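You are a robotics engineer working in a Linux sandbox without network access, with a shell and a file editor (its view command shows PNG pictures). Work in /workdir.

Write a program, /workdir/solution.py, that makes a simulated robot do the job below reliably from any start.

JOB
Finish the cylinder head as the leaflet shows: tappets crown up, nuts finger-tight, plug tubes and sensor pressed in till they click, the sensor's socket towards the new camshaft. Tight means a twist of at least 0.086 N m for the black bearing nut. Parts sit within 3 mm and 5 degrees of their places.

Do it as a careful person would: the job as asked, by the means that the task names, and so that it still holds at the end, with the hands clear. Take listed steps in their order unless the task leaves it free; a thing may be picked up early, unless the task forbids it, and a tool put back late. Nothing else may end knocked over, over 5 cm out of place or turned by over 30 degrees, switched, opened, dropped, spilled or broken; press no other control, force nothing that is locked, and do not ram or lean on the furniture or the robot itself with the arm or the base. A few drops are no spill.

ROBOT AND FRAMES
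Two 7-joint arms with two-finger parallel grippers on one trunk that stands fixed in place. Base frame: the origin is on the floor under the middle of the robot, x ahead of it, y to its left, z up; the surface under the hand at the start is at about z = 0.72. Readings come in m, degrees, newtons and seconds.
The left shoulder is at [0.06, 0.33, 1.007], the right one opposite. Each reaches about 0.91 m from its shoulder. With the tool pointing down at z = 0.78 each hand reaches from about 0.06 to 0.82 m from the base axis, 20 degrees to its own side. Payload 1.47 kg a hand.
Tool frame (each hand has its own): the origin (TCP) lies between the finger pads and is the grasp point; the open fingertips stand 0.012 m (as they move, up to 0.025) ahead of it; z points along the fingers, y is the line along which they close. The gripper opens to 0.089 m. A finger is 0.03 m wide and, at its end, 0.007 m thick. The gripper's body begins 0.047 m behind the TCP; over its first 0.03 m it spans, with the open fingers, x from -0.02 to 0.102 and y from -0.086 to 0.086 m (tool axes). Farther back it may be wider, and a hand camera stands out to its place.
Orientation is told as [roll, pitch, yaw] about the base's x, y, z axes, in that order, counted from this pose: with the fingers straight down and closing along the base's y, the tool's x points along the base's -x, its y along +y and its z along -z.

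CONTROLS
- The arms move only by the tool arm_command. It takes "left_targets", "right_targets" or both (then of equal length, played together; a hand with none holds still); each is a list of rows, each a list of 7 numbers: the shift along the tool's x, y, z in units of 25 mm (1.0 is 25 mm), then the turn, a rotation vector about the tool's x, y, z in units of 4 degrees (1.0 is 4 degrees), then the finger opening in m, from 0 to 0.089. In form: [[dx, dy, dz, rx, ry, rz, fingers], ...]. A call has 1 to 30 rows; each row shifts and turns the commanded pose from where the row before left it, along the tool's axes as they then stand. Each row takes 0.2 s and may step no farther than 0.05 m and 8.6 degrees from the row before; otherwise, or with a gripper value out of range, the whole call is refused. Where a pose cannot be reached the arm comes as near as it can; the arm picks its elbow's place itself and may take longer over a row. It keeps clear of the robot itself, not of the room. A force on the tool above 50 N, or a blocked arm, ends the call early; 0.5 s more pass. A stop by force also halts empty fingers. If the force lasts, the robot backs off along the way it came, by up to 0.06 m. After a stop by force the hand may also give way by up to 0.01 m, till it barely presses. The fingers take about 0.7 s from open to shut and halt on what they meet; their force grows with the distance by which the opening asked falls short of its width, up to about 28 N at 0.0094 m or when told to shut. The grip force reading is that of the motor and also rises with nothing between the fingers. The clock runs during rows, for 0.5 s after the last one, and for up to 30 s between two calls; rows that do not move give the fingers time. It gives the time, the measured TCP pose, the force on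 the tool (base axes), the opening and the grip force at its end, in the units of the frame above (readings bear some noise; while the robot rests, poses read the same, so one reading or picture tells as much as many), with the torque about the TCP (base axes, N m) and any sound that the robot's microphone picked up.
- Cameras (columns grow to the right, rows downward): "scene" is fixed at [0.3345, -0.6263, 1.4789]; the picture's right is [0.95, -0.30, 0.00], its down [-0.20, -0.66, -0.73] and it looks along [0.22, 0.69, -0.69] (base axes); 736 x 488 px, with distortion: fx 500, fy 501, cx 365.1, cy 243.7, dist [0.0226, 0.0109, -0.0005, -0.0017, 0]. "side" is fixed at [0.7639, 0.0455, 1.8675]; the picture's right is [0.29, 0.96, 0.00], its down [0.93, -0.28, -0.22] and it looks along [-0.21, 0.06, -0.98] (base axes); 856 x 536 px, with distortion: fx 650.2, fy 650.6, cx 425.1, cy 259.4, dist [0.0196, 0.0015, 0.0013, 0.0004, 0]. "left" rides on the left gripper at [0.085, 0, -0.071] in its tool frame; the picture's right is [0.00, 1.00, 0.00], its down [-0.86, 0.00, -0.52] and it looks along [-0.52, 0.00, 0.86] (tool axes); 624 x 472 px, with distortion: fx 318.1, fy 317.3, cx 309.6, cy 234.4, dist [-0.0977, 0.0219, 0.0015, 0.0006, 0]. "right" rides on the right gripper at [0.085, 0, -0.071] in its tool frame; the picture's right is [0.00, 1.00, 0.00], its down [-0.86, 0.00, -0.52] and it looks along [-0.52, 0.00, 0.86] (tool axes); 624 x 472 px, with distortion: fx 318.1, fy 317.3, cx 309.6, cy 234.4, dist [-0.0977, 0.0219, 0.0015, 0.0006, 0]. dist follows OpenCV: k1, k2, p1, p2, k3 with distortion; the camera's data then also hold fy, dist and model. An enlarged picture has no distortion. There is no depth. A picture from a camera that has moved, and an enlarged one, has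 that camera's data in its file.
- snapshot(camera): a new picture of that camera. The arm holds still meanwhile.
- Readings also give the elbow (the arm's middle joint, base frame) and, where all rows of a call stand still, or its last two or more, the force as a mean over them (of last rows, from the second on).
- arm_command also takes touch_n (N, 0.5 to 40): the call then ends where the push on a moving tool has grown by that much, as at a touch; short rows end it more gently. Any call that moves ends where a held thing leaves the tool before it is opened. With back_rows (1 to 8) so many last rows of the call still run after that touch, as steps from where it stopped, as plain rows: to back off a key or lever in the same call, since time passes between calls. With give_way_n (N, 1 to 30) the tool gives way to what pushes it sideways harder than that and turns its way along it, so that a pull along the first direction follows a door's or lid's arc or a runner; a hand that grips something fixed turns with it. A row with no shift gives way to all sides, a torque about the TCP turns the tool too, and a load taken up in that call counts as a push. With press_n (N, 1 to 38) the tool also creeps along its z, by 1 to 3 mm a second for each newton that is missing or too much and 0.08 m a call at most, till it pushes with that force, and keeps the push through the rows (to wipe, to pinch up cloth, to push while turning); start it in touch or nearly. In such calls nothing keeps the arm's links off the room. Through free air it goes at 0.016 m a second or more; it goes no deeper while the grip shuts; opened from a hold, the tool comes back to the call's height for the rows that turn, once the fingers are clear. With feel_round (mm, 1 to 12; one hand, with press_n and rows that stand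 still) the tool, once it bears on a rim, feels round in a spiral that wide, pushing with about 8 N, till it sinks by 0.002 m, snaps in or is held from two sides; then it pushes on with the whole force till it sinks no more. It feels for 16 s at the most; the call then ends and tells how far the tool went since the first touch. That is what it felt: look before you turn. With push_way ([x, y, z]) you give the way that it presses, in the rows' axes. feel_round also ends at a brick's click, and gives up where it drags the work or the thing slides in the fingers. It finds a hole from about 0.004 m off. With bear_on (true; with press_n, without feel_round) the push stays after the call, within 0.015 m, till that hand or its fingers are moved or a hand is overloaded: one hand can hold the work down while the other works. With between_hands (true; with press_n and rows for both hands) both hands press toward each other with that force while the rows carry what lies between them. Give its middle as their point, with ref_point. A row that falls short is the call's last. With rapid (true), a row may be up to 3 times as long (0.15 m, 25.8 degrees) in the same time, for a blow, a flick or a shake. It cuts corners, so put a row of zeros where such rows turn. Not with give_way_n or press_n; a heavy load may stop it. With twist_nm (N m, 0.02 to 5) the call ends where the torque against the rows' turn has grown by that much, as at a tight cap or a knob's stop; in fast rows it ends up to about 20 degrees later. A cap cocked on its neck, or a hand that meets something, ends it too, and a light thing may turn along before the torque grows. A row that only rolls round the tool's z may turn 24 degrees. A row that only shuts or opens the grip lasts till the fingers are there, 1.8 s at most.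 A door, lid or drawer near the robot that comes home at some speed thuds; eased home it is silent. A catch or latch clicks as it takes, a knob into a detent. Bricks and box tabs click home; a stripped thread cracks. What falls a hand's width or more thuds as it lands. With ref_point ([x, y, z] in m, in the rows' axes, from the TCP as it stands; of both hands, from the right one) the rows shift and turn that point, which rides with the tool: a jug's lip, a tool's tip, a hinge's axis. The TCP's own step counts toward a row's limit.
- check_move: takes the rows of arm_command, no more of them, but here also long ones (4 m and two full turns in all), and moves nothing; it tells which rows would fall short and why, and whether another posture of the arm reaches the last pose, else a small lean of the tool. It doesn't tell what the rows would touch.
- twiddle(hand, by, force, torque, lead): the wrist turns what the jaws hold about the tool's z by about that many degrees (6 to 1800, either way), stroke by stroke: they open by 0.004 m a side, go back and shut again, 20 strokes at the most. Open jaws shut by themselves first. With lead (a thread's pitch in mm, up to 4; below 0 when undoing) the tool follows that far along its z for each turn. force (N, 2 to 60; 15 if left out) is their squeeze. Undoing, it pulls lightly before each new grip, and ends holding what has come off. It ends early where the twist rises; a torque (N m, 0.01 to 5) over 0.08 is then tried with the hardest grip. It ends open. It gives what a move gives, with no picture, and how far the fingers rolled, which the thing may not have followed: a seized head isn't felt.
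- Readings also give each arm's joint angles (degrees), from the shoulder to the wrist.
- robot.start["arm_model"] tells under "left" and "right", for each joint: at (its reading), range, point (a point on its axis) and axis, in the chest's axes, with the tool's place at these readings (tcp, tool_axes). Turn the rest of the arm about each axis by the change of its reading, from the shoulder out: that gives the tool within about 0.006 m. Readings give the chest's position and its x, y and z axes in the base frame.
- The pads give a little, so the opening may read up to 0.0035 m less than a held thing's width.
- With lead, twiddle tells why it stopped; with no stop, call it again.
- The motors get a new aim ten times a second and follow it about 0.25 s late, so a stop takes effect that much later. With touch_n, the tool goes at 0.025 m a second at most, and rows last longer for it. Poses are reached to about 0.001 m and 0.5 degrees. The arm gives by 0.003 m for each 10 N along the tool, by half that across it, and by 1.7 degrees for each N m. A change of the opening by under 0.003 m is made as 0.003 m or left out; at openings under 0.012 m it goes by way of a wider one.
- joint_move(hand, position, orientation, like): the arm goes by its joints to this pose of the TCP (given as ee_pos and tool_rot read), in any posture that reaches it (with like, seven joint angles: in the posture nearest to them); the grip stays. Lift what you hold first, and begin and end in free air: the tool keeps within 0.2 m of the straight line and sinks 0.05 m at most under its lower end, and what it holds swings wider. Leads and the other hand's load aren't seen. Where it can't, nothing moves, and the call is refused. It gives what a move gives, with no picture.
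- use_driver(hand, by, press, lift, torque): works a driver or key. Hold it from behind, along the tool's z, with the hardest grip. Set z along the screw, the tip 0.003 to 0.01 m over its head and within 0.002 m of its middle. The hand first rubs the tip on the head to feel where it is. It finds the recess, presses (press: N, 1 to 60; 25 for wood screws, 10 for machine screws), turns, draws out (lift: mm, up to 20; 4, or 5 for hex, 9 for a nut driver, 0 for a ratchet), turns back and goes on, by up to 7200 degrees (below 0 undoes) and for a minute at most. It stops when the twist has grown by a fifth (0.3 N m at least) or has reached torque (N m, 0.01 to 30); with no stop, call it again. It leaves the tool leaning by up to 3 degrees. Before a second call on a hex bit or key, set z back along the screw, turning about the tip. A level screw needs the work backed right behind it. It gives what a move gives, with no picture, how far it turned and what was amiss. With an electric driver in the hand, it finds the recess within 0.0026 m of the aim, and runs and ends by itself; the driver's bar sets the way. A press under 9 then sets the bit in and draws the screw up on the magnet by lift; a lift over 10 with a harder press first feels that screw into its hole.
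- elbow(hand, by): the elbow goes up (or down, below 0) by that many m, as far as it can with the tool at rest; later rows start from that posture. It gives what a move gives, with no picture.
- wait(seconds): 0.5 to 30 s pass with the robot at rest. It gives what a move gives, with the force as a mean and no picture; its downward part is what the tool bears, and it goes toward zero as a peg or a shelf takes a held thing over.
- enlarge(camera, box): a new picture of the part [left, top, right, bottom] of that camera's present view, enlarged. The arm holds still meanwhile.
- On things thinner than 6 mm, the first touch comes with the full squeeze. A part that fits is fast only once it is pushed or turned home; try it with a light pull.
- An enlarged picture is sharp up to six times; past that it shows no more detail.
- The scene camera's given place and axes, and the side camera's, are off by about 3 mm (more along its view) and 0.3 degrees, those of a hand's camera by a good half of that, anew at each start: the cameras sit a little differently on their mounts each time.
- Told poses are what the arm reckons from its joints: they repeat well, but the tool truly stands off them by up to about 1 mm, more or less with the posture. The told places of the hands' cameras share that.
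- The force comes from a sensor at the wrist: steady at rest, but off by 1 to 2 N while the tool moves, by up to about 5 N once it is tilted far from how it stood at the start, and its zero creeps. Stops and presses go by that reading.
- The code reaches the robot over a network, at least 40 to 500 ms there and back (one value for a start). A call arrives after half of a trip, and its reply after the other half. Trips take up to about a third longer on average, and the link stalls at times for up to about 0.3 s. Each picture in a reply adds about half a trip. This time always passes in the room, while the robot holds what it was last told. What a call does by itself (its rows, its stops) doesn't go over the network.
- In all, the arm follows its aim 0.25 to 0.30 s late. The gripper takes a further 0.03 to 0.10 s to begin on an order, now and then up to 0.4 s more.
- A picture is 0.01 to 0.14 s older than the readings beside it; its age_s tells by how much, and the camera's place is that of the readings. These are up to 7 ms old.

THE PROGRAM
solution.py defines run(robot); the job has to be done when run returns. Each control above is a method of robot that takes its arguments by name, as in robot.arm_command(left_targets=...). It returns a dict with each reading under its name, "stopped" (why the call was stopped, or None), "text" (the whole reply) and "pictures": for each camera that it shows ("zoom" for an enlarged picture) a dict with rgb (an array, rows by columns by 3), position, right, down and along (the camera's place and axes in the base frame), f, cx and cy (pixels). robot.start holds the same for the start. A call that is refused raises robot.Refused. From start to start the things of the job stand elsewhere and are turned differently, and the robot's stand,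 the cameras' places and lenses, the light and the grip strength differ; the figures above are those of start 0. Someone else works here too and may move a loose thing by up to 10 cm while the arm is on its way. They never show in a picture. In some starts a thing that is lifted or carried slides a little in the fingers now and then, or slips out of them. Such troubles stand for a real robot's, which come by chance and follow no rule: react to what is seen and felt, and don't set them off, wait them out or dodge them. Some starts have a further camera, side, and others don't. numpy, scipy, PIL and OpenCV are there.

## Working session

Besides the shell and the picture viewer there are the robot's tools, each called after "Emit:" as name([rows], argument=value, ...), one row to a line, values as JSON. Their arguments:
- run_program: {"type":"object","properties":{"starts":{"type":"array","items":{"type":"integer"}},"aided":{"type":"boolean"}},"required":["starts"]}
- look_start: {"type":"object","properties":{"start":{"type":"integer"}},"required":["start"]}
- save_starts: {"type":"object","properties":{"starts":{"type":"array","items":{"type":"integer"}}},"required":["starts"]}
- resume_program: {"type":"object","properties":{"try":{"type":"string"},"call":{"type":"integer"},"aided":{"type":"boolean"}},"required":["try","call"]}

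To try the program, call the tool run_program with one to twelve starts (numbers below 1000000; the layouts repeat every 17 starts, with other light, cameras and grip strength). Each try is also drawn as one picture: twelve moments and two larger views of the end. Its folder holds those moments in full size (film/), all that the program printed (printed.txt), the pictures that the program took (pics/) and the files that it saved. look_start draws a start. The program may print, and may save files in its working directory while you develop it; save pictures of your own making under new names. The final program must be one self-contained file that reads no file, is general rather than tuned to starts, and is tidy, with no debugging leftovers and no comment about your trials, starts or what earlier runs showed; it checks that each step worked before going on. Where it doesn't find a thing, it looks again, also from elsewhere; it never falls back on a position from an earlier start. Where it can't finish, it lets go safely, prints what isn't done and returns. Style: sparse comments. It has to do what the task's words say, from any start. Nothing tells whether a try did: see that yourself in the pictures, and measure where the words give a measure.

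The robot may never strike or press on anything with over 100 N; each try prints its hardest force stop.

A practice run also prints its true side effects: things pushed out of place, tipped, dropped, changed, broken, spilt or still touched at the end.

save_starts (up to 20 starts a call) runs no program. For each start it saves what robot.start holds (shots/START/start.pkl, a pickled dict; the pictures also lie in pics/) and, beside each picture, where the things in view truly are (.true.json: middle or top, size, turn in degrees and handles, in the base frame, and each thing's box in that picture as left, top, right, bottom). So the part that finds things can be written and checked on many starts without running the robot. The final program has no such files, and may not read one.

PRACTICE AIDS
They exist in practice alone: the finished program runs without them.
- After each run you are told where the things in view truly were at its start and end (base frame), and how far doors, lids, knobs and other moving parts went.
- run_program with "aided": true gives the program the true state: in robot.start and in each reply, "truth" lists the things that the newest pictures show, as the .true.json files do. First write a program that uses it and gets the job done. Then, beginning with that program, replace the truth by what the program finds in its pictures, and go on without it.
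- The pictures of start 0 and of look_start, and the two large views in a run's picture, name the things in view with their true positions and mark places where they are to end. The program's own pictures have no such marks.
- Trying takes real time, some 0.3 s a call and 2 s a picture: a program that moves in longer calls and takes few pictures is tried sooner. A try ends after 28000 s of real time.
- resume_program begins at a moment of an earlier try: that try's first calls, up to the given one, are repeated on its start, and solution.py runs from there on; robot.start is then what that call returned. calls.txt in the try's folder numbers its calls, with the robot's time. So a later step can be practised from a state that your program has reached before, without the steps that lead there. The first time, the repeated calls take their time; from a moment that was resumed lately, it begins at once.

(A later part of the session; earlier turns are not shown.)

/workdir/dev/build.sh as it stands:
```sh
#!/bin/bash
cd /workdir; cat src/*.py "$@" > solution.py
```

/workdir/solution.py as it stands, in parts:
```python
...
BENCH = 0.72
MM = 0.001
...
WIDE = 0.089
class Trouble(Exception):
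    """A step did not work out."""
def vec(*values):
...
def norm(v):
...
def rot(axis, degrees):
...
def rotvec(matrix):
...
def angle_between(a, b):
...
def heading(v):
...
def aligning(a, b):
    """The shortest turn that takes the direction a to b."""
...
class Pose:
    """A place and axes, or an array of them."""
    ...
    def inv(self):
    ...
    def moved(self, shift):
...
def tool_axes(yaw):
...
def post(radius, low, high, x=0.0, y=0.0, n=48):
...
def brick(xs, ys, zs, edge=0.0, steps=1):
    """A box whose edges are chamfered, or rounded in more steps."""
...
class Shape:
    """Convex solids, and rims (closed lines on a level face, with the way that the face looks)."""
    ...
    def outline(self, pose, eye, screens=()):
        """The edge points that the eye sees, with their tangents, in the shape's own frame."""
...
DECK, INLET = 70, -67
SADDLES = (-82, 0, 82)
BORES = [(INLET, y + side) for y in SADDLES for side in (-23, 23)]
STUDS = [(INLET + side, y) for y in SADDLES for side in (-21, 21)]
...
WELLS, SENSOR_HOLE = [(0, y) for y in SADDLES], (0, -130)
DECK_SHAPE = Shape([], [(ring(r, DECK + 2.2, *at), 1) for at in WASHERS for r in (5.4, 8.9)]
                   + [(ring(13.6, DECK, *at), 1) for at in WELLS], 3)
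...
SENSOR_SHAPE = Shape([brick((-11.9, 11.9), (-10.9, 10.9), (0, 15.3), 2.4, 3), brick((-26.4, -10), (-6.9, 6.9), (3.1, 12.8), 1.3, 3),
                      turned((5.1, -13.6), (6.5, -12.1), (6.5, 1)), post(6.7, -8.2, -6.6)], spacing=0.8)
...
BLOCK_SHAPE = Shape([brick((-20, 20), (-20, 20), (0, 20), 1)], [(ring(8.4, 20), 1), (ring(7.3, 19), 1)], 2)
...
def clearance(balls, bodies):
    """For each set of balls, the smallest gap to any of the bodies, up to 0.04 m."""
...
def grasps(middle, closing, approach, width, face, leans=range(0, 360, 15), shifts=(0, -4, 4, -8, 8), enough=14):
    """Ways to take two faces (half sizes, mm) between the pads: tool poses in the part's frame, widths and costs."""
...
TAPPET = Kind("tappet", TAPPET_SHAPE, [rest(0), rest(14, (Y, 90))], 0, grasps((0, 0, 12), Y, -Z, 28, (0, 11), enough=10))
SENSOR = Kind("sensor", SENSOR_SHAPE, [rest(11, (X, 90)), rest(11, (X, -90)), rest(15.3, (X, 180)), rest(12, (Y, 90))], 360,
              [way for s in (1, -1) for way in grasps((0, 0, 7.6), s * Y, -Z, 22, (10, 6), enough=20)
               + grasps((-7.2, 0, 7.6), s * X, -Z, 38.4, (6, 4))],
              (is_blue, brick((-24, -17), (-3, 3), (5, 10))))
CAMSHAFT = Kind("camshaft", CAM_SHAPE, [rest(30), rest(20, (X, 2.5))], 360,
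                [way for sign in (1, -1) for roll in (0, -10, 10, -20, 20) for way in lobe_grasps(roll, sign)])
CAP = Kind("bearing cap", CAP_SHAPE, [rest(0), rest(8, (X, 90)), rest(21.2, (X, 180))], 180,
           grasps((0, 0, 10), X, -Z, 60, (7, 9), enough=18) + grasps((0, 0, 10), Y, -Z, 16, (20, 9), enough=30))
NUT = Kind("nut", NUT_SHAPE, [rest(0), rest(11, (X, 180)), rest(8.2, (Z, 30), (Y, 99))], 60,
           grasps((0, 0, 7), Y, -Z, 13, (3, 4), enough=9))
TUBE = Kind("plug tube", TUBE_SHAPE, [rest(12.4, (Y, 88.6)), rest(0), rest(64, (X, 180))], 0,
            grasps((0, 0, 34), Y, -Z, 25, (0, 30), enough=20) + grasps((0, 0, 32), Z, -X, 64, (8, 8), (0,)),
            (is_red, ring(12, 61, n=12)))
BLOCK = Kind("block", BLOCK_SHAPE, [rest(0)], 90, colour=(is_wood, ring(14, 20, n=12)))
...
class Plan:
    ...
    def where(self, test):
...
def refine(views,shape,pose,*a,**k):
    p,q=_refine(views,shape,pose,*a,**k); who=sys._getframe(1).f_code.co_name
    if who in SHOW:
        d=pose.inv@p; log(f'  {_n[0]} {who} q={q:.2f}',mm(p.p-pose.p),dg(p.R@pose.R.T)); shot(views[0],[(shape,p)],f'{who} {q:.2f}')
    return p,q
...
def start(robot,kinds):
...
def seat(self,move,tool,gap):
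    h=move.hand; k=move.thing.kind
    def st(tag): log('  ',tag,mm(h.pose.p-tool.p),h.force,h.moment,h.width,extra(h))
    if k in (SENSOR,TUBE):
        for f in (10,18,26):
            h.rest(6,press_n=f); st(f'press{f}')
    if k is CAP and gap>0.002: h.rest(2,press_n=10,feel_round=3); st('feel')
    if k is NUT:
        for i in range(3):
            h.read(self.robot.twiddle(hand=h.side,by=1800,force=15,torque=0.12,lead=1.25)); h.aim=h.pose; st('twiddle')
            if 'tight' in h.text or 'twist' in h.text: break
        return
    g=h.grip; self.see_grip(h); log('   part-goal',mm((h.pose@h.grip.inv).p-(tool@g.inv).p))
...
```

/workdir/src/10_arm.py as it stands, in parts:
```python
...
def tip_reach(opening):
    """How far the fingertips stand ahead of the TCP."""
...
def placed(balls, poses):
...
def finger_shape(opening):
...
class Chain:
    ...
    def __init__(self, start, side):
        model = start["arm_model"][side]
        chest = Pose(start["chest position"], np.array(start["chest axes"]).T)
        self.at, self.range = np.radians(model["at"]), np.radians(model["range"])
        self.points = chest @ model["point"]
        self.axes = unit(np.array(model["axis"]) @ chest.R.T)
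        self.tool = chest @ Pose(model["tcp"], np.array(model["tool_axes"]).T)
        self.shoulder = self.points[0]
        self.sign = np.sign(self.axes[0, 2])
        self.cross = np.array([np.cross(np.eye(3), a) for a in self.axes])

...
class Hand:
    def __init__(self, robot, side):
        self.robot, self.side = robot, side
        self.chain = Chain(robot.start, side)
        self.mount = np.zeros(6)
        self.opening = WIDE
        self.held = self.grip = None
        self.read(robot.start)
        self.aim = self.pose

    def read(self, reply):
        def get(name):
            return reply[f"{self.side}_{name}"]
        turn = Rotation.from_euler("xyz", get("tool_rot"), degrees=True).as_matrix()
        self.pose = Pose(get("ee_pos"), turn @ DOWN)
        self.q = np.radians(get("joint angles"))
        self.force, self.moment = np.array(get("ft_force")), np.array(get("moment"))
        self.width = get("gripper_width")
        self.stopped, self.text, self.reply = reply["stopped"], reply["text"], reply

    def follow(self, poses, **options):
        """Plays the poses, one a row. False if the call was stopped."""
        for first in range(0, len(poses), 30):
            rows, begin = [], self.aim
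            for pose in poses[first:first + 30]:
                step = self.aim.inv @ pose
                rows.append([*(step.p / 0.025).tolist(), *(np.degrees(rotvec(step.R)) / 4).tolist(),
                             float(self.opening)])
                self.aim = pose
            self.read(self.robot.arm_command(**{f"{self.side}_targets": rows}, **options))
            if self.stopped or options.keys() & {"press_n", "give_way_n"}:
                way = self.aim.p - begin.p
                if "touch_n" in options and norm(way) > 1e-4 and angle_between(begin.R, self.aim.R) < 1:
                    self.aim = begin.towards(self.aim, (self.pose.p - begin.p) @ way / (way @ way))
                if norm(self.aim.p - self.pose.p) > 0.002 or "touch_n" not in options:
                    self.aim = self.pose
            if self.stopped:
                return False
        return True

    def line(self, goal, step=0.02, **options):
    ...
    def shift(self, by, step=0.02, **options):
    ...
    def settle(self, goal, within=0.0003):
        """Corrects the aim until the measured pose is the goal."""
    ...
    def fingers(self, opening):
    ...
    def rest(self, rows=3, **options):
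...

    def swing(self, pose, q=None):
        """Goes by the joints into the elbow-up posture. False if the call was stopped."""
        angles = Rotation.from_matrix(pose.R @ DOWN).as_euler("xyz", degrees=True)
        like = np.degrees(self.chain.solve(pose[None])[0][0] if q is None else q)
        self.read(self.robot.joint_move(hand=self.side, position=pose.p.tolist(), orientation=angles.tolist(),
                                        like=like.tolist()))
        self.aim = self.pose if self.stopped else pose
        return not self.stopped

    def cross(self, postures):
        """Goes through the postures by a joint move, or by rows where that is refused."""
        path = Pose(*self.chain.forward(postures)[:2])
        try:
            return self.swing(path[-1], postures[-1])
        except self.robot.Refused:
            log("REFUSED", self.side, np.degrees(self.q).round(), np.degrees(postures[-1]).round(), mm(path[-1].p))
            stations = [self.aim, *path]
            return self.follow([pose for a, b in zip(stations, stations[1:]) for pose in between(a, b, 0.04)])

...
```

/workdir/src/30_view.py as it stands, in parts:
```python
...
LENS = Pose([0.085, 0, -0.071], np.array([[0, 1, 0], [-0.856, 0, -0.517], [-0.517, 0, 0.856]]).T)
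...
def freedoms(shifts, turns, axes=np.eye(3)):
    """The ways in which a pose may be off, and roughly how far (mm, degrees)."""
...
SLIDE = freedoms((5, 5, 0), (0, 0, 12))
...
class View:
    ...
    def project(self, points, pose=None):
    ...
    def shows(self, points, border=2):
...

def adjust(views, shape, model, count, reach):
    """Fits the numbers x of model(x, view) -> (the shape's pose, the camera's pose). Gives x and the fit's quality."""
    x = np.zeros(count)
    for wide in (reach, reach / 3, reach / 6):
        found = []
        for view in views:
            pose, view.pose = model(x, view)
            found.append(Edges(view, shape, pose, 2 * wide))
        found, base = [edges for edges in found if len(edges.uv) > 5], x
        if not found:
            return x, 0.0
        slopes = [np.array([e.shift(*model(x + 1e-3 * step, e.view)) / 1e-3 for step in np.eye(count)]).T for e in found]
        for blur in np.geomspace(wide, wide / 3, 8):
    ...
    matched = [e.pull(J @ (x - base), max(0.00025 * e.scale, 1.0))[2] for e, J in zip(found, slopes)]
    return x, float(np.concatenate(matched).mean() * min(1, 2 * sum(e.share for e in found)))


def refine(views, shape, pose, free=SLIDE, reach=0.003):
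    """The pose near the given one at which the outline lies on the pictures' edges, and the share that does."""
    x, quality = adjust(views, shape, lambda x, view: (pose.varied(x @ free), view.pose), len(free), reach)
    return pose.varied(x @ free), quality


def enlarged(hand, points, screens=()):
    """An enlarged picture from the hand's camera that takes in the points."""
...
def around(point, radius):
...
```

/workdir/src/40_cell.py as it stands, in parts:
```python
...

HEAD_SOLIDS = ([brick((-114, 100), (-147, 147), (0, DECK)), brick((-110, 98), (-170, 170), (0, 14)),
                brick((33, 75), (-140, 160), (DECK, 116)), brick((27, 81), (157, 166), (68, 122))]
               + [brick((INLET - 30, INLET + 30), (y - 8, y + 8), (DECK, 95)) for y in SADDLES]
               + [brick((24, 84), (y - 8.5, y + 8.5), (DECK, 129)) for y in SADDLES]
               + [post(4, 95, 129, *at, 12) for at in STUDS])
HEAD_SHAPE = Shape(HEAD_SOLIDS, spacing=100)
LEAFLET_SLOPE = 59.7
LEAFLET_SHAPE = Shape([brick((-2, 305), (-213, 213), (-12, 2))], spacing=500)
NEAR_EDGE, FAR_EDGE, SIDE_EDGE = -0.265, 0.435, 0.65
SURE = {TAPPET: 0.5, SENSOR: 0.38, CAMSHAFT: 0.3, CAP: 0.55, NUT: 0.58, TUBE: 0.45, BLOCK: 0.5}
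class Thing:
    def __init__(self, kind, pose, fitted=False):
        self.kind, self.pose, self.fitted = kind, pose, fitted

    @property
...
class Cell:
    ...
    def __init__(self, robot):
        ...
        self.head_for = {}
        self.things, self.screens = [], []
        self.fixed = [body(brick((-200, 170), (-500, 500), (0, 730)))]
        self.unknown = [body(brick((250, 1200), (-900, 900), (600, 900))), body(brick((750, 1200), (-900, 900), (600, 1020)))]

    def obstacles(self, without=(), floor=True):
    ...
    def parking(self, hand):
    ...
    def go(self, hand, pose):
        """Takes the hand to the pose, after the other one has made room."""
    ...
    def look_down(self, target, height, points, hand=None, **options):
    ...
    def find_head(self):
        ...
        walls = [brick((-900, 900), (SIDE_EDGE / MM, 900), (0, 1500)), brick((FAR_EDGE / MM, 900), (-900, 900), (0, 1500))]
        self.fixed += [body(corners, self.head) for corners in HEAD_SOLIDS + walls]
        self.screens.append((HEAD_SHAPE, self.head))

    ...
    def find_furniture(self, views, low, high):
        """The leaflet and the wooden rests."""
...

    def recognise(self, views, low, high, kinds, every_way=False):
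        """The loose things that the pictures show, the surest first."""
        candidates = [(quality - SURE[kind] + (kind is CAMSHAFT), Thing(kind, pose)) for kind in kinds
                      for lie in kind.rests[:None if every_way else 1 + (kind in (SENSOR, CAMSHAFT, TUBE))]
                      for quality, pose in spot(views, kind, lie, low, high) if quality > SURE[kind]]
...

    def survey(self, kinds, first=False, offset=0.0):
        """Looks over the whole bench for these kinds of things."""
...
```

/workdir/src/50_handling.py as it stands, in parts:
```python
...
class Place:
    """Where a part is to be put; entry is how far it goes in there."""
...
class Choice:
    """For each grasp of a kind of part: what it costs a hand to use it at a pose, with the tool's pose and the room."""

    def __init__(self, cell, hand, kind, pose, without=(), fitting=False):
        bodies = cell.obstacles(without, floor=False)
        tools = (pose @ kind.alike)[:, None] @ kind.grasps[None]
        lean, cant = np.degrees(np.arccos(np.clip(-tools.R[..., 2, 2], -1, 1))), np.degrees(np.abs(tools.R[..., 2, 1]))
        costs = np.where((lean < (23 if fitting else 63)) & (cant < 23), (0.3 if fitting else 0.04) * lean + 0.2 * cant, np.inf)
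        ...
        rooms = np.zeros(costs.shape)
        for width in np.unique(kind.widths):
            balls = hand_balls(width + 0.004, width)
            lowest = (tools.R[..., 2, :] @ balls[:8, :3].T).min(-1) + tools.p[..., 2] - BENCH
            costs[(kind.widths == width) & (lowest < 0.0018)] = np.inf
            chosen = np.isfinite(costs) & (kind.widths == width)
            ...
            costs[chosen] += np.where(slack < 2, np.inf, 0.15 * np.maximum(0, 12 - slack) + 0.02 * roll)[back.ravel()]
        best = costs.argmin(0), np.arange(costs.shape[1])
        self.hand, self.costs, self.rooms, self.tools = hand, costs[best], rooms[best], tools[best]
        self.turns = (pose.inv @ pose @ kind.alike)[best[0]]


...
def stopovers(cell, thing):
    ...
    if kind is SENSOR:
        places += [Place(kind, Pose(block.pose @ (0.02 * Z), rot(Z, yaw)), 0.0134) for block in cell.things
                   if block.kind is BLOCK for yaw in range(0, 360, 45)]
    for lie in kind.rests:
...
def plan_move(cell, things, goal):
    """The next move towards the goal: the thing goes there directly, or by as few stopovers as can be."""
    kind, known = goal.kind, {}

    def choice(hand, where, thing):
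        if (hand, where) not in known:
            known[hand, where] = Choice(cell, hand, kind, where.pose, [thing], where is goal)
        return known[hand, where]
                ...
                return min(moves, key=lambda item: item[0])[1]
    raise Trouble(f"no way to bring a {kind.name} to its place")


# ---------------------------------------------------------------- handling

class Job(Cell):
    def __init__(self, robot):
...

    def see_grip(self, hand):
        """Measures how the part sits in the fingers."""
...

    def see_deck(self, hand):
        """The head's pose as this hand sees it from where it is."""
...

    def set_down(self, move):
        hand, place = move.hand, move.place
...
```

```bash
cd /workdir; python3 - <<'E'
s=open('src/10_arm.py').read()
s=s.replace("""        self.held = self.grip = None
        self.read(robot.start)""","""        self.held = self.grip = None
        self.held_width, self.clicks = 0.0, 0
        self.read(robot.start)""")
s=s.replace("""        self.stopped, self.text, self.reply = reply["stopped"], reply["text"], reply
""","""        self.stopped = reply["stopped"]
        self.clicks += any(sound in str(reply.get("heard")) for sound in ("snap", "click"))
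        if self.held and ("left the tool" in str(self.stopped) or self.width < self.held_width - 0.007):
            lost, self.held, self.aim = self.held, None, self.pose
            lost.pose = self.pose @ self.grip.inv
            raise Trouble(f"a {lost.kind.name} slipped out of the fingers")
""")
s=s.replace("""            log("REFUSED", self.side, np.degrees(self.q).round(), np.degrees(postures[-1]).round(), mm(path[-1].p))
""","")
s=s.replace('''    def swing(self''','''    def feel(self, force, width):
        """Feels round for the way in, pressing straight down."""
        self.rest(2, press_n=force, feel_round=width, push_way=(-self.pose.R[2]).tolist())

    def twiddle(self, **options):
        self.read(self.robot.twiddle(hand=self.side, **options))
        self.aim, self.opening = self.pose, self.width

    def swing(self''')
open('src/10_arm.py','w').write(s)

s=open('src/40_cell.py').read()
a=s.index('HEAD_SOLIDS ='); b=s.index('LEAFLET_SLOPE')
s=s[:a]+'''HEAD_SOLIDS = ([brick((-114, 100), (-147, 147), (0, DECK - 0.5)), brick((-110, 98), (-170, 170), (0, 14)),
                brick((39, 69), (-140, 160), (80, 112)), brick((27, 81), (157, 166), (68, 122))]
               + [brick((INLET - 30, INLET + 30), (y - 8, y + 8), (DECK, 95)) for y in SADDLES]
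               + [brick((24, 84), (y - 8, y + 8), (DECK, 116)) for y in SADDLES]
               + [post(4, 95, 128.6, *at, 12) for at in STUDS] + [post(8, 116, 127, *at, 12) for at in EXHAUST_STUDS])
HEAD_SHAPE = Shape(HEAD_SOLIDS, spacing=100)
LOBE_ROOM = brick((33, 75), (-112, 112), (DECK, 117))
'''+s[b:]
s=s.replace("for corners in HEAD_SOLIDS + walls]","for corners in HEAD_SOLIDS + [LOBE_ROOM] + walls]")
s=s.replace("""        self.kind, self.pose, self.fitted = kind, pose, fitted
""","""        self.kind, self.pose, self.fitted = kind, pose, fitted
""")
s=s.replace("""        self.things, self.screens = [], []
""","""        self.things, self.screens = [], []
        self.doubt, self.dice = 0, np.random.default_rng(0)
""")
s=s.replace("""    def recognise(self, views, low, high, kinds, every_way=False):
        \"\"\"The loose things that the pictures show, the surest first.\"\"\"
        candidates = [(quality - SURE[kind] + (kind is CAMSHAFT), Thing(kind, pose)) for kind in kinds
                      for lie in kind.rests[:None if every_way else 1 + (kind in (SENSOR, CAMSHAFT, TUBE))]""","""    def recognise(self, views, low, high, kinds, tumbled=None):
        \"\"\"The loose things that the pictures show, the surest first. The tumbled kind may lie in any way.\"\"\"
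        candidates = [(quality - SURE[kind] + (kind is CAMSHAFT), Thing(kind, pose)) for kind in kinds
                      for lie in kind.rests[:None if kind is tumbled else 1 + (kind in (SENSOR, CAMSHAFT, TUBE))]""")
a=s.index('    def survey(')
s=s[:a]+'''    def note(self, found):
        """Enters freshly seen things in the place of those that were known there."""
        for thing in found:
            core = placed(thing.kind.balls * [1, 1, 1, 0.3], thing.pose)[None]
            same = [other for other in self.things if clearance(core, other.bodies()) < 0]
            if not any(other.fitted or other.kind is BLOCK and thing.kind is SENSOR for other in same):
                self.things = [other for other in self.things if other not in same] + [thing]

    def loose(self, kind):
        return [thing for thing in self.things if thing.kind is kind and not thing.fitted]

    def survey(self, kinds, tumbled=None, offset=0.0):
        """Looks over the whole bench for these kinds of things."""
        views = []
        for x, y in ((-0.12, 0.37), (0.17, 0.37), (0.17, 0), (0.17, -0.37), (-0.12, -0.37), (-0.12, 0)):
            target = self.head @ vec(x - offset, y + offset, 0.01)
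            corners = target + np.array([(a, b, 0) for a in (-0.16, 0.16) for b in (-0.21, 0.21)])
            views.append(self.look_down(target, 0.49, corners, yaws=vec(180, 170, 190, 0, 10, 350)))
        low, high = self.head.p + [NEAR_EDGE - 0.015, -0.6, 0], self.head.p + [0.36, 0.6, 0]
        if not self.things:
            self.find_furniture(views, low, high)
        self.note(self.recognise(views, low, high, kinds, tumbled))

    def rescan(self, point, radius, tumbled=None):
        """Looks afresh at the bench round a point."""
        target = vec(*point[:2], BENCH + 0.01)
        kinds = [kind for kind in SURE if kind is tumbled or kind is not CAMSHAFT and self.loose(kind)]
        view = self.look_down(target, min(0.2 + radius, 0.45), around(target, radius))
        self.note(self.recognise([view], target - radius, target + radius, kinds, tumbled))

    def find_again(self, thing):
        """Looks for a thing round its last known place, then farther and farther away."""
        kind, count = thing.kind, len(self.loose(thing.kind))
        self.things = [other for other in self.things if other is not thing]
        for radius in (0.04, 0.12):
            if len(self.loose(kind)) < count:
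                self.rescan(thing.middle, radius + kind.radius, kind)
        if len(self.loose(kind)) < count:
            self.survey([kind], kind)

    def screens_for(self, *without):
        return self.screens + [(t.kind.shape, t.pose) for t in self.things if t not in without]
'''
open('src/40_cell.py','w').write(s)

s=open('src/50_handling.py').read()
s=s.replace('''    """For each grasp of a kind of part: what it costs a hand to use it at a pose, with the tool's pose and the room."""

    def __init__(self, cell, hand, kind, pose, without=(), fitting=False):
        bodies = cell.obstacles(without, floor=False)
        tools = (pose @ kind.alike)[:, None] @ kind.grasps[None]
''','''    """For each grasp of a thing (or the present one): what it costs the hand at this pose, and the room it leaves."""

    def __init__(self, cell, hand, thing, pose, fitting=False):
        kind, bodies = thing.kind, cell.obstacles([thing], floor=False)
        ways, widths = (hand.grip[None], vec(hand.width)) if hand.held else (kind.grasps, kind.widths)
        tools = (pose @ kind.alike)[:, None] @ ways[None]
''')
s=s.replace("np.unique(kind.widths)","np.unique(widths)").replace("(kind.widths == width)","(widths == width)")
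s=s.replace("""        best = costs.argmin(0), np.arange(costs.shape[1])
        self.hand, self.costs, self.rooms, self.tools = hand, costs[best], rooms[best], tools[best]
        self.turns = (pose.inv @ pose @ kind.alike)[best[0]]
""","""        costs += cell.doubt * (cell.dice.random() + cell.dice.random(costs.shape))
        best = costs.argmin(0), np.arange(costs.shape[1])
        self.hand, self.costs, self.rooms, self.turns = hand, costs[best], rooms[best], kind.alike[best[0]]
""")
s=s.replace("Choice(cell, hand, kind, where.pose, [thing], where is goal)","Choice(cell, hand, thing, where.pose, where is goal)")
s=s.replace("    kind, known = goal.kind, {}\n","    known = {}\n").replace('f"no way to bring a {kind.name} to its place"','f"no way to bring a {goal.kind.name} to its place"')
s=s.replace("Pose(block.pose @ (0.02 * Z), rot(Z, yaw)), 0.0134) for block in cell.things\n                   if block.kind is BLOCK for yaw in range(0, 360, 45)]","Pose(block.pose @ (0.02 * Z), rot(Z, yaw)))\n                   for block in cell.loose(BLOCK) for yaw in range(0, 360, 45)]")
s=s[:s.index('\n\n# ---------------------------------------------------------------- handling')]
open('src/50_planning.py','w').write(s)
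import os; os.remove('src/50_handling.py')
E
cat > src/60_job.py <<'E'


# ---------------------------------------------------------------- the job

PITCH, TIGHT = 1.25, 0.125


class Job(Cell):
    def __init__(self, robot):
        super().__init__(robot)
        self.places = []

    def lay_out(self):
        for kind, spots, height, entry in (
                (TAPPET, BORES, 56.4, 13.6), (SENSOR, [SENSOR_HOLE], DECK, 13.6), (CAMSHAFT, [(INLET, 0)], 95.3, 48),
                (CAP, [(INLET, y) for y in SADDLES], 96, 33), (NUT, STUDS, 116, 13), (TUBE, WELLS, 56.4, 13.6)):
            self.places += [Place(kind, self.head @ Pose(vec(*at, height) * MM), entry * MM) for at in spots]

    def pick(self, move):
        hand, thing, kind = move.hand, move.thing, move.thing.kind
        hand.opening = move.pick_opening
        self.go(hand, (thing.pose @ move.pick_turn @ move.grasp).moved(0.07 * Z))
        hand.fingers(move.pick_opening)
        view = enlarged(hand, around(thing.middle, kind.radius + 0.008), self.screens_for(thing))
        free = freedoms((5, 3, 1.5), (0.5, 6, 2), thing.pose.R) if kind is CAMSHAFT else SLIDE
        pose, quality = refine([view], kind.shape, thing.pose, free)
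        if quality < 0.75 * SURE[kind] or norm(pose @ kind.middle - thing.middle) > 0.005:
            raise Trouble(f"the {kind.name} is not where it was")
        if not kind.period:
            pose = Pose(pose.p, aligning(thing.pose.R[:, 2], pose.R[:, 2]) @ thing.pose.R)
        thing.pose = pose @ move.pick_turn
        tool = thing.pose @ move.grasp
        hand.line(tool.moved(0.05 * Z))
        hand.settle(tool.moved(0.05 * Z), 0.0006)
        if not hand.shift(-0.05 * Z, 0.005, touch_n=4):
            hand.shift(0.05 * Z, 0.01)
            raise Trouble(f"the fingers met something at the {kind.name}")
        hand.settle(tool, 0.0004)
        hand.fingers(0.0)
        if not -0.0045 < hand.width - move.width < 0.0035:
            hand.fingers(move.pick_opening)
            hand.shift(0.05 * Z, 0.01)
            raise Trouble(f"the fingers did not close well on the {kind.name}")
        grip = thing.pose.inv @ hand.pose
        hand.held, hand.held_width, hand.grip = thing, hand.width, grip @ Pose((grip.inv @ move.grasp).p * Y)
        if not hand.shift(0.05 * Z, 0.01):
            raise Trouble(f"the {kind.name} did not come up with the hand")

    def see_grip(self, hand):
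        """Measures how the part sits in the fingers. Gives its pose."""
        kind, guess = hand.held.kind, hand.pose @ hand.grip.inv
        view = enlarged(hand, around(guess @ kind.middle, 1.2 * kind.radius + 0.005))
        free = freedoms((0.7, 1, 0.7), (4 * (kind is CAMSHAFT), 0.7, 0), hand.pose.R)
        pose, best = refine([view], kind.shape, guess, free, 0.0015)
        best += 0.06
        free = freedoms((2, 1, 2), (4 * (kind is CAMSHAFT), 4, 0), hand.pose.R)
        for x, z, pitch in itertools.product((0, -4, 4), (0, 4, 8, -4), (0, -10, 10)):
            slid = hand.pose @ Pose(vec(x, 0, z + 15) * MM, rot(Y, pitch)) @ Pose(-15 * MM * Z) @ hand.grip.inv
            other, quality = refine([view], kind.shape, slid, free)
            quality -= 6 * norm(other @ kind.middle - guess @ kind.middle) + 0.003 * angle_between(other.R, guess.R)
            if quality > best:
                pose, best = other, quality
        hand.grip = pose.inv @ hand.pose
        return pose

    def see_deck(self, hand, place):
        """The place as this hand sees it from where it is."""
        head, lens = self.head_for[hand], View(self.robot.start["pictures"][hand.side])
        screens = self.screens_for(hand.held) + [(hand.held.kind.shape, hand.pose @ hand.grip.inv)] if hand.held else []
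        lens.pose = hand.pose @ LENS
        marks = head @ DECK_SHAPE.outline(head, lens.pose.p, screens + [(finger_shape(hand.width), hand.pose)])[0]
        marks = marks[lens.shows(marks, 10)]
        if len(marks) > 60:
            nearest = marks[np.argsort(norm(marks - place.pose.p))[:170]]
            view = enlarged(hand, np.vstack([nearest - 0.004, nearest + 0.004]), screens)
            seen, quality = refine([view], DECK_SHAPE, head, freedoms((0.5, 0.5, 0.3), (0, 0, 0.05)), 0.0015, whole=False)
            head = seen if quality > 0.4 else head
        return head @ self.head.inv @ place.pose

    def lower(self, hand, tool, entry, force):
        """Brings the held part down until it bears. Gives how far it stays above its goal."""
        above = tool.moved((entry + 0.003) * Z)
        if not (hand.line(above.moved(0.008 * Z), 0.01) and hand.line(above, 0.004, touch_n=5)):
            return hand.pose.p[2] - tool.p[2]
        hand.settle(above, 0.0002)
        if entry < 0.02 or hand.shift(-(entry - 0.003) * Z, 0.004, touch_n=force):
            hand.shift((tool.p[2] - hand.pose.p[2] - 0.007) * Z, 0.002, touch_n=force)
        return hand.pose.p[2] - tool.p[2]

    def release(self, hand, opening):
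        hand.held.pose, hand.held = hand.pose @ hand.grip.inv, None
        hand.fingers(opening)

    def set_down(self, hand, pose, opening, anyhow=False):
        """Puts the held part on the bench, or the sensor upright into the wooden block."""
        thing = hand.held
        self.go(hand, (pose @ hand.grip).moved(0.06 * Z))
        self.see_grip(hand)
        in_block = thing.kind is SENSOR and pose.R[2, 2] > 0.9 and self.loose(BLOCK)
        if in_block:
            block = min(in_block, key=lambda b: norm(b.pose.p - pose.p))
            view = enlarged(hand, around(block.middle, 0.035),
                            self.screens_for(block, thing) + [(SENSOR_SHAPE, hand.pose @ hand.grip.inv)])
            seen, quality = refine([view], BLOCK_SHAPE, block.pose)
            if quality < 0.7 * SURE[BLOCK] and not anyhow:
                raise Trouble("the wooden block is not where it was")
            block.pose, pose = seen, Pose(seen @ (0.02 * Z), pose.R)
        tool = pose @ hand.grip
        if self.lower(hand, tool, 0.014, 5) > 0.004 and in_block:
            hand.feel(8, 4)
        if hand.pose.p[2] - tool.p[2] > 0.004 and not anyhow:
            hand.shift(0.04 * Z, 0.01)
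            raise Trouble(f"the {thing.kind.name} cannot be set down there")
        self.release(hand, opening)
        hand.shift(0.06 * Z, 0.01)

    def insert(self, move):
        """Brings the held part into its place, as far as it goes with a light push. Gives the place as seen."""
        hand, place, kind = move.hand, move.place, move.place.kind
        hover = max(place.entry + 0.02, BENCH + 0.145 - place.pose.p[2])
        allowed = {NUT: 0.0115, SENSOR: 0.0085, TUBE: 0.008}.get(kind, 0.002)
        turn = move.place_turn
        for _ in range(3):
            self.go(hand, (place.pose @ turn @ hand.grip).moved(hover * Z))
            before = hand.pose @ hand.grip.inv
            now = self.see_grip(hand)
            if norm(now.p - before.p) > 0.002 or angle_between(now.R, before.R) > 4:
                choice = Choice(self, hand, hand.held, place.pose, fitting=True)
                if not np.isfinite(choice.costs[0]):
                    raise Trouble(f"the {kind.name} has slid too far in the fingers")
                turn = choice.turns[0]
                self.go(hand, (place.pose @ turn @ hand.grip).moved(hover * Z))
            goal = self.see_deck(hand, place)
            tool = goal @ turn @ hand.grip
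            gap = self.lower(hand, tool, place.entry, 7)
            if allowed < gap < place.entry + 0.003:
                hand.feel(10, 4)
                gap = self.lower(hand, tool, 0, 7) if False else hand.pose.p[2] - tool.p[2]
            if gap < allowed:
                return goal
            hand.line(hand.pose.moved((hover - gap) * Z), 0.005)
        raise Trouble(f"the {kind.name} does not go into its place")

    def press_home(self, hand, goal, top):
        """Presses on the part with the shut fingertips. Gives how far its top stays above where it should be."""
        tool = Pose(goal @ ((top + tip_reach(0.012)) * Z), tool_axes(heading(hand.pose.R[:, 1]) - 90))
        hand.line(hand.aim.moved((tool.p[2] + 0.022 - hand.aim.p[2]) * Z), 0.01)
        hand.fingers(0.012)
        hand.line(tool.moved(0.014 * Z), 0.01)
        hand.settle(tool.moved(0.014 * Z), 0.0005)
        hand.shift(-0.03 * Z, 0.0012, touch_n=27)
        hand.rest(3)
        return hand.pose.p[2] - tool.p[2]

    def screw_down(self, hand, goal):
        """Runs the nut down its stud and tightens it. False if it did not end tight on the cap."""
        height = (hand.pose @ hand.grip.inv).p[2] - goal.p[2]
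        seated = hand.pose.p[2] - height
        upright = Pose([*goal.p[:2], hand.pose.p[2]], tool_axes(heading(hand.pose.R[:, 1]) - 90))
        if norm(upright.p - hand.pose.p) > 0.0015 or angle_between(upright.R, hand.pose.R) > 2.5:
            self.release(hand, 0.021)
            hand.line(upright, 0.004)
            hand.settle(upright)
        hand.held = None
        for _ in range(6):
            turns = (hand.pose.p[2] - seated + 0.002) / MM / PITCH
            if turns < 0.3:
                break
            hand.twiddle(by=float(min(1800, 360 * turns)), force=15, torque=TIGHT, lead=PITCH)
            if hand.stopped:
                return "twist" in hand.stopped and hand.pose.p[2] - seated < 0.002
        return False

    def sits(self, hand, place):
        """Where the part at this place is seen to be, and how clearly."""
        kind, goal = place.kind, self.head_for[hand] @ self.head.inv @ place.pose
        view = enlarged(hand, around(goal @ kind.middle, kind.radius + 0.012),
                        [screen for screen in self.screens_for(place.thing) if screen[1] is not None])
        free = freedoms((0.5, 2 if kind is CAMSHAFT else 0.5, 2), (1.5, 1.5, 12 if kind is NUT else 2))
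        fits = [refine([view], kind.shape, goal.moved(up * Z) @ Pose(R=rot(Z, yaw)), free, 0.002, whole=False)
                for up in np.arange(0, 0.015, 0.0035) for yaw in ((0, 20, 40) if kind is NUT else (0,))]
        pose, quality = max(fits, key=lambda fit: fit[1] - 8 * abs(fit[0].p[2] - goal.p[2]))
        return self.head @ self.head_for[hand].inv @ pose, quality

    def fit(self, move):
        hand, place, thing, kind = move.hand, move.place, move.thing, move.place.kind
        goal = self.insert(move)
        done, clicks = True, hand.clicks
        if kind is NUT:
            done = self.screw_down(hand, goal)
        elif kind in (SENSOR, TUBE):
            hand.shift(-0.014 * Z, 0.0012, touch_n=15)
            self.release(hand, move.place_opening)
            done = self.press_home(hand, goal, np.vstack(kind.shape.solids)[:, 2].max()) < 0.0015
        else:
            self.release(hand, move.place_opening)
        hand.line(hand.aim.moved(max(0.04, BENCH + 0.17 - hand.aim.p[2]) * Z), 0.01)
        hand.fingers(0.07)
        thing.pose, place.thing = place.pose, thing
        pose, quality = self.sits(hand, place)
        thing.fitted = True

    def recover(self, move):
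        """Puts back what the hand still holds, and looks how things stand."""
        hand, thing = move.hand, move.thing
        if hand.held:
            try:
                self.set_down(hand, thing.pose, move.pick_opening, anyhow=True)
            except Trouble:
                if hand.held:
                    raise
        self.find_again(thing)
        if move.place not in self.places:
            self.rescan(move.place.pose.p, 0.13)

    def fill(self, place):
        kind, last, self.doubt = place.kind, None, 0
        for _ in range(14):
            for offset in (0.0, 0.05, -0.05):
                if not self.loose(kind):
                    self.survey([kind], kind, offset)
            if not self.loose(kind):
                raise Trouble(f"a {kind.name} was not found")
            move = plan_move(self, sorted(self.loose(kind), key=lambda thing: thing is not last), place)
            try:
                self.pick(move)
                if move.place is place:
                    return self.fit(move)
                self.set_down(move.hand, move.place.pose @ move.place_turn, move.place_opening)
                last = move.thing
            except Trouble as trouble:
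                print(f"Trying again: {trouble}.")
                self.doubt += 1
                self.recover(move)
        raise Trouble(f"a {kind.name} could not be fitted")

    def withdraw(self):
        for hand in self.hands:
            if hand.held:
                hand.shift(-0.25 * Z, 0.005, touch_n=4)
                self.release(hand, min(WIDE, hand.width + 0.01))
                hand.shift(0.06 * Z, 0.01)
        lower = min(self.hands, key=lambda hand: hand.pose.p[2])
        self.go(lower, self.parking(lower))


def run(robot):
    job = Job(robot)
    try:
        job.find_head()
        job.survey(list(SURE))
        job.lay_out()
        for place in job.places:
            job.fill(place)
    except (Trouble, robot.Refused) as trouble:
        left = [place.kind.name for place in job.places if not place.thing]
        print(f"Stopped: {trouble}. Not done:", ", ".join(f"{left.count(n)} x {n}" for n in dict.fromkeys(left)) or "all")
    try:
        job.withdraw()
    except (Trouble, robot.Refused) as trouble:
        print(f"The hands are not parked: {trouble}.")
E
python3 - <<'E'
s=open('/workdir/src/30_view.py').read()
s=s.replace("def adjust(views, shape, model, count, reach):","def adjust(views, shape, model, count, reach, whole=True):")
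s=s.replace("    return x, float(np.concatenate(matched).mean() * min(1, 2 * sum(e.share for e in found)))","    shown = 2 * sum(e.share for e in found) if whole else sum(map(len, matched)) / 40\n    return x, float(np.concatenate(matched).mean() * min(1, shown))")
s=s.replace("def refine(views, shape, pose, free=SLIDE, reach=0.003):","def refine(views, shape, pose, free=SLIDE, reach=0.003, whole=True):").replace("len(free), reach)","len(free), reach, whole)")
open('/workdir/src/30_view.py','w').write(s)
s=open('/workdir/src/60_job.py').read()
s=s.replace("gap = self.lower(hand, tool, 0, 7) if False else hand.pose.p[2] - tool.p[2]","gap = hand.pose.p[2] - tool.p[2]")
s=s.replace("""kind.radius + 0.012),
                        [screen for screen in self.screens_for(place.thing) if screen[1] is not None])""","kind.radius + 0.012), self.screens_for(place.thing))")
open('/workdir/src/60_job.py','w').write(s)
E
cat > dev/d0.py <<'E'


# ======== dev
import pickle, time, sys, traceback
def mm(v): return np.round(np.asarray(v)*1000,1).tolist()
def dg(R): return np.round(np.degrees(rotvec(R)),1).tolist()
_n=[0]; _calls=[0]; _last={}; _t0=time.time()
def log(*a,f='log.txt'):
    with open(f,'a') as o: o.write(' '.join(map(str,a))+'\n')
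_print=print
def print(*a): _print(*a); log('!!!',f'#{_calls[0]}',*a)
def shot(v,items,tag,gain=1.5):
    im=np.ascontiguousarray(np.clip(255*(v.image[...,::-1]/255.)**(1/gain),0,255).astype(np.uint8))
    for sh,pose in items:
        for u in v.project(pose@sh.outline(pose,v.pose.p,v.screens)[0]):
            if np.all(np.abs(u)<5000): cv2.circle(im,tuple(np.round(u*16).astype(int).tolist()),12,(0,255,0),-1,cv2.LINE_AA,4)
    cv2.putText(im,f'#{_calls[0]} {tag}',(2,18),0,0.65,(255,255,0),2); cv2.imwrite(f'o{_calls[0]:04d}.jpg',im)
class Spy:
    def __init__(s,r): s.r=r; s.start=r.start; s.Refused=r.Refused
    def __getattr__(s,name):
        def call(**k):
            try: r=getattr(s.r,name)(**k)
            except s.Refused as e: log('REFUSED',name,str(e)[:200]); raise
            _calls[0]+=1
            side=k.get('hand') or k.get('camera') or ('left' if 'left_targets' in k else 'right'); rows=k.get(side+'_targets')
            opts={a:b for a,b in k.items() if a not in ('hand','camera','like','position','orientation','box','push_way') and 'targets' not in a}
            if name!='enlarge':
                t=f"#{_calls[0]} {name[:5]} {side[0]} {len(rows) if rows else ''} {opts or ''} p{mm(r[side+'_ee_pos'])} r{r[side+'_tool_rot']} F{r[side+'_ft_force']} M{r[side+'_moment']} w{r[side+'_gripper_width']*1000:.1f} {r.get('heard') or ''} {r.get('fingers rolled') or ''} {(r['stopped'] or '').split('): ')[-1].split('; the comm')[0][:70]}"
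                log(t,f='trace.txt')
                if r.get('heard') or name=='twiddle' or 'feel_round' in k or (r['stopped'] and 'touch_n' not in k): log('    ',t)
            return r
        return call
_refine=refine
def refine(views,shape,pose,*a,**k):
    p,q=_refine(views,shape,pose,*a,**k); fr=sys._getframe(1); who=fr.f_code.co_name
    _last.setdefault('fits',[]).append((p,q)); _last['view']=views[0] if views else None; _last['fits']=_last['fits'][-60:]
    if who in ('pick','see_deck','set_down'):
        log(f'  #{_calls[0]} {who} q={q:.2f}',mm(p.p-pose.p),dg(p.R@pose.R.T)); shot(views[0],[(shape,p)],f'{who} {q:.2f}')
    return p,q
def wrap(cls,name,after,before=lambda *a,**k:None):
    f=getattr(cls,name)
    def g(*a,**k):
        _last['fits']=[]; b=before(*a,**k); r=f(*a,**k); after(r,b,*a,**k); return r
    setattr(cls,name,g)
def _grip(r,b,j,h):
    q=[x[1] for x in _last['fits'] if x[0] is r]; d=h.pose.R.T
    log(f'  #{_calls[0]} grip q={q[0]:.2f} q0={_last["fits"][0][1]:.2f} max={max(x[1] for x in _last["fits"]):.2f} tool:',mm(d@(r@h.held.kind.middle-b@h.held.kind.middle)),dg(d@r.R@b.R.T@d.T),f'w{h.width*1000:.1f}'); shot(_last['view'],[(h.held.kind.shape,r)],f'grip {q[0]:.2f}')
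wrap(Job,'see_grip',_grip,lambda j,h:h.pose@h.grip.inv)
wrap(Job,'lower',lambda r,b,j,h,tool,*a:log(f'  #{_calls[0]} lower',mm(h.pose.p-tool.p),h.force.tolist(),bool(h.stopped)))
wrap(Job,'press_home',lambda r,b,j,h,*a:log(f'  #{_calls[0]} pressed',mm(r),h.force.tolist()))
wrap(Job,'screw_down',lambda r,b,j,h,g:log(f'  #{_calls[0]} screwed',r,mm((h.pose@h.grip.inv).p-g.p)))
def _sits(r,b,j,h,place):
    log(f'  #{_calls[0]} sits q={r[1]:.2f}',mm(r[0].p-place.pose.p),dg(r[0].R@place.pose.R.T)); shot(_last['view'],[(place.kind.shape,j.head_for[h]@j.head.inv@r[0])],f'sits {r[1]:.2f}')
wrap(Job,'sits',_sits)
def _found(r,b,j,views,*a,**k):
    log(f'  #{_calls[0]} seen',[(t.kind.name[-6:],mm(t.middle),round(t.pose.R[2,2],1)) for t in r] if len(r)<8 else {k.name:sum(t.kind is k for t in r) for k in SURE})
    if len(views)==1: shot(views[0],[(t.kind.shape,t.pose) for t in r],'rescan')
wrap(Job,'recognise',_found)
wrap(Job,'lay_out',lambda r,b,j:[log(h.side,mm(h.mount[:3]),np.degrees(h.mount[3:]).round(2),mm(j.head_for[h].p)) for h in j.hands])
_pm=plan_move
def plan_move(j,things,goal,*a):
    P=lambda x:(x.p,x.R); t=time.time()
    pickle.dump(dict(start={k:v for k,v in j.robot.start.items() if k not in ('pictures','truth')},head=P(j.head),hf=[P(j.head_for[h]) for h in j.hands],mounts=[h.mount for h in j.hands],fixed=[(P(f),h,r) for f,h,r in j.fixed],
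        screens=[P(p) for _,p in j.screens],filled=[j.things.index(p.thing) if p.thing in j.things else None for p in j.places],
        things=[(t.kind.name,P(t.pose),t.fitted) for t in j.things],which=[j.things.index(t) for t in things],goal=j.places.index(goal)),open(f'state{_calls[0]:04d}.pkl','wb'))
    m=_pm(j,things,goal,*a)
    log(f'#{_calls[0]} {goal.kind.name.upper()} {j.places.index(goal)}',m.hand.side,'cost',round(m.cost,1),'from',mm(m.thing.middle),'grasp',mm(m.grasp.p),dg(m.grasp.R),'' if m.place is goal else f'via {mm(m.place.pose.p)}',f'plan {time.time()-t:.0f}s T{time.time()-_t0:.0f}')
    return m
_run=run
def run(robot):
    try: _run(Spy(robot))
    except Exception: log(traceback.format_exc()[-900:]); raise
    log('END',_calls[0],f'T{time.time()-_t0:.0f}')
E
dev/build.sh dev/d0.py; python3 -c "
exec(open('solution.py').read())"
```

```text
(no output)
```

Emit:
run_program(starts=[22])

```text
start 22: the program ran to its end; ended at 222 s after 104 calls; force stops 3, the hardest at 50 N; side effects: none; picture: runs/018_start22/film.png
truly, at the start (base frame, m): bucket tappet middle [0.617, 0.19, 0.732], turned -87.0 degrees; bucket tappet middle [0.383, 0.204, 0.732], turned 64.0 degrees; bucket tappet middle [0.569, 0.195, 0.732], turned -92.0 degrees; bucket tappet middle [0.337, 0.145, 0.732], turned 7.0 degrees; bucket tappet middle [0.716, 0.111, 0.732], turned 175.0 degrees; bucket tappet middle [0.405, 0.144, 0.732], turned 104.0 degrees; inlet camshaft middle [0.327, -0.089, 0.75], turned -90.0 degrees; bearing cap middle [0.672, -0.066, 0.73], turned 53.0 degrees; bearing cap middle [0.658, -0.19, 0.73], turned -35.0 degrees; bearing cap middle [0.373, -0.319, 0.73], turned 55.0 degrees; black bearing nut middle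 [0.437, -0.439, 0.725], turned 137.0 degrees; black bearing nut middle [0.393, -0.494, 0.725], turned -169.0 degrees; plug tube middle [0.64, 0.336, 0.733], turned -39.0 degrees; black bearing nut middle [0.472, -0.32, 0.725], turned 75.0 degrees; black bearing nut middle [0.372, -0.428, 0.725], turned 41.0 degrees; plug tube middle [0.639, 0.038, 0.733], turned -154.0 degrees
truly, at the end (base frame, m): bucket tappet middle [0.617, 0.19, 0.732], turned -87.0 degrees; bucket tappet middle [0.448, -0.161, 0.788], turned 180.0 degrees; bucket tappet middle [0.569, 0.195, 0.732], turned -92.0 degrees; bucket tappet middle [0.448, -0.207, 0.788], turned 126.0 degrees; bucket tappet middle [0.716, 0.111, 0.732], turned 175.0 degrees; bucket tappet middle [0.405, 0.144, 0.732], turned 104.0 degrees; inlet camshaft middle [0.327, -0.089, 0.75], turned -90.0 degrees; bearing cap middle [0.672, -0.066, 0.73], turned 53.0 degrees; bearing cap middle [0.658, -0.19, 0.73], turned -35.0 degrees; bearing cap middle [0.373, -0.319, 0.73], turned 55.0 degrees; black bearing nut middle [0.437, -0.439, 0.725], turned 137.0 degrees; black bearing nut middle [0.393, -0.494, 0.725], turned -169.0 degrees; plug tube middle [0.64, 0.336, 0.733], turned -39.0 degrees; black bearing nut middle [0.472, -0.32, 0.725], turned 75.0 degrees; black bearing nut middle [0.372, -0.428, 0.725], turned 41.0 degrees; plug tube middle [0.639, 0.038, 0.733], turned -154.0 degrees
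Trying again: the right arm was stopped on its way (stopped in row 2 (right hand): the force on the tool passed its limit at 50 N (the readings are from after the stop); the commanded pose is now the measured one).
Stopped: the right arm was stopped on its way (stopped in row 2 (right hand): the force on the tool passed its limit at 50 N (the readings are from after the stop); the commanded pose is now the measured one). Not done: 4 x tappet, 1 x sensor, 1 x camshaft, 3 x bearing cap, 6 x nut, 3 x plug tube
```

```bash
cd /workdir; R=$(ls -d runs/*|tail -1); cut -c1-200 $R/log.txt; tail -12 $R/trace.txt | cut -c1-200; grep -n -A3 -B8 "^#9[3-5] " $R/trace.txt | head -0
```

```text
  #47 seen {'tappet': 6, 'sensor': 1, 'camshaft': 1, 'bearing cap': 2, 'nut': 4, 'plug tube': 2, 'block': 1}
left [1.3, -2.2, 0.0] [-0.02  0.   -0.06] [514.4, -100.8, 719.3]
right [-1.0, 1.6, 3.2] [ 0.07 -0.01 -0.03] [515.3, -101.0, 720.1]
#47 TAPPET 0 right cost 5.0 from [336.4, 145.4, 732.0] grasp [4.0, 0.0, 39.0] [0.0, 180.0, 0.0]  plan 4s T72
  #50 pick q=0.73 [0.2, 0.1, 0.0] [0.0, 0.0, 4.3]
  #61 grip q=0.70 q0=0.70 max=0.71 tool: [0.5, -0.3, -0.3] [0.0, 0.6, 0.0] w27.6
  #62 see_deck q=0.72 [0.1, 0.1, -0.0] [0.0, 0.0, -0.0]
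  #66 lower [0.1, -0.4, 12.2] [-0.7, -0.2, -0.2] True
     #67 arm_c r 2 {'press_n': 10, 'feel_round': 4} p[448.1, -211.0, 815.6] r[0.1, 0.0, -89.2] F[1.0, 0.2, 0.4] M[-0.04, 0.02, 0.01] w27.6   it sank and bears again, or is held from two sides
  #71 sits q=0.69 [0.0, 0.2, 0.2] [0.6, 0.3, -0.1]
#71 TAPPET 1 right cost 4.7 from [382.3, 205.4, 732.0] grasp [-4.0, 0.0, 39.0] [0.0, 180.0, 0.0]  plan 3s T99
  #76 pick q=0.68 [0.4, -0.1, 0.0] [0.0, 0.0, 1.8]
  #85 grip q=0.74 q0=0.74 max=0.74 tool: [0.3, -0.1, 0.0] [-0.0, 0.6, -0.0] w28.0
  #86 see_deck q=0.74 [0.3, 0.2, 0.0] [0.0, 0.0, -0.0]
  #94 lower [0.0, -0.5, 11.2] [0.0, 0.1, -0.6] True
     #95 arm_c r 2 {'press_n': 10, 'feel_round': 4} p[448.5, -158.2, 815.7] r[-0.1, 1.2, -92.4] F[1.0, 3.5, 7.2] M[-0.06, -0.06, 0.06] w28.0   
     #97 arm_c r 8  p[445.7, -159.3, 822.2] r[-0.9, 1.5, -92.8] F[0.2, 0.2, 0.0] M[-0.06, 0.03, 0.0] w33.6   the force on the tool passed its limit at 50 N (the readings are from 
  #99 sits q=0.78 [0.2, -0.1, 0.4] [-0.0, 0.1, 0.7]
#99 TAPPET 2 right cost 4.8 from [404.8, 144.7, 732.0] grasp [4.0, 0.0, 39.0] [0.0, 180.0, 0.0]  plan 3s T128
     #100 arm_c r 3  p[452.1, -160.0, 829.9] r[-0.2, 2.1, -92.3] F[0.4, 0.2, 0.5] M[-0.06, 0.05, 0.0] w55.6   the force on the tool passed its limit at 50 N (the readings are from 
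!!! #100 Trying again: the right arm was stopped on its way (stopped in row 2 (right hand): the force on the tool passed its limit at 50 N (the readings are from after the stop); the commanded pose is
     #101 arm_c r 2  p[456.1, -160.4, 834.1] r[-0.5, 2.0, -92.3] F[3.6, 1.2, -2.3] M[0.01, 0.05, 0.07] w45.2   the force on the tool passed its limit at 50 N (the readings are from 
!!! #101 Stopped: the right arm was stopped on its way (stopped in row 2 (right hand): the force on the tool passed its limit at 50 N (the readings are from after the stop); the commanded pose is now 
END 104 T131
#92 arm_c r 1  p[448.2, -155.9, 831.3] r[0.1, -0.3, -90.2] F[0.2, 0.0, -0.6] M[-0.02, 0.02, -0.01] w28.0   
#93 arm_c r 1  p[449.0, -156.4, 832.2] r[-0.2, -0.6, -90.2] F[-0.1, 0.2, -0.7] M[-0.04, -0.01, -0.01] w28.0   
#94 arm_c r 12 {'touch_n': 7} p[448.8, -156.3, 826.6] r[-0.3, -0.7, -90.1] F[0.0, 0.1, -0.6] M[-0.04, 0.02, 0.0] w28.0   the force on the tool changed by as much as was asked
#95 arm_c r 2 {'press_n': 10, 'feel_round': 4} p[448.5, -158.2, 815.7] r[-0.1, 1.2, -92.4] F[1.0, 3.5, 7.2] M[-0.06, -0.06, 0.06] w28.0   
#96 arm_c r 1  p[448.4, -158.2, 815.7] r[0.0, 1.2, -92.3] F[0.5, 0.2, 0.1] M[-0.05, 0.07, 0.0] w33.6   
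#97 arm_c r 8  p[445.7, -159.3, 822.2] r[-0.9, 1.5, -92.8] F[0.2, 0.2, 0.0] M[-0.06, 0.03, 0.0] w33.6   the force on the tool passed its limit at 50 N (the readings are from 
#98 arm_c r 1  p[445.8, -159.3, 822.3] r[-0.9, 1.4, -92.7] F[0.3, 0.1, 0.0] M[-0.03, 0.04, 0.0] w69.6   
#100 arm_c r 3  p[452.1, -160.0, 829.9] r[-0.2, 2.1, -92.3] F[0.4, 0.2, 0.5] M[-0.06, 0.05, 0.0] w55.6   the force on the tool passed its limit at 50 N (the readings are from 
#101 arm_c r 2  p[456.1, -160.4, 834.1] r[-0.5, 2.0, -92.3] F[3.6, 1.2, -2.3] M[0.01, 0.05, 0.07] w45.2   the force on the tool passed its limit at 50 N (the readings are from 
#102 arm_c r 2  p[455.2, -161.2, 870.0] r[-0.5, 1.9, -92.3] F[-0.1, 0.2, 0.0] M[-0.05, -0.01, 0.0] w40.5   
#103 joint r   p[472.1, -387.3, 1002.3] r[-0.4, 1.5, -135.7] F[-0.1, 0.0, -0.1] M[-0.02, -0.02, 0.0] w40.5   
#104 joint r   p[329.4, -551.1, 1130.2] r[-0.1, 0.0, 179.9] F[0.3, 0.4, -0.1] M[-0.07, 0.04, 0.0] w40.5   
```

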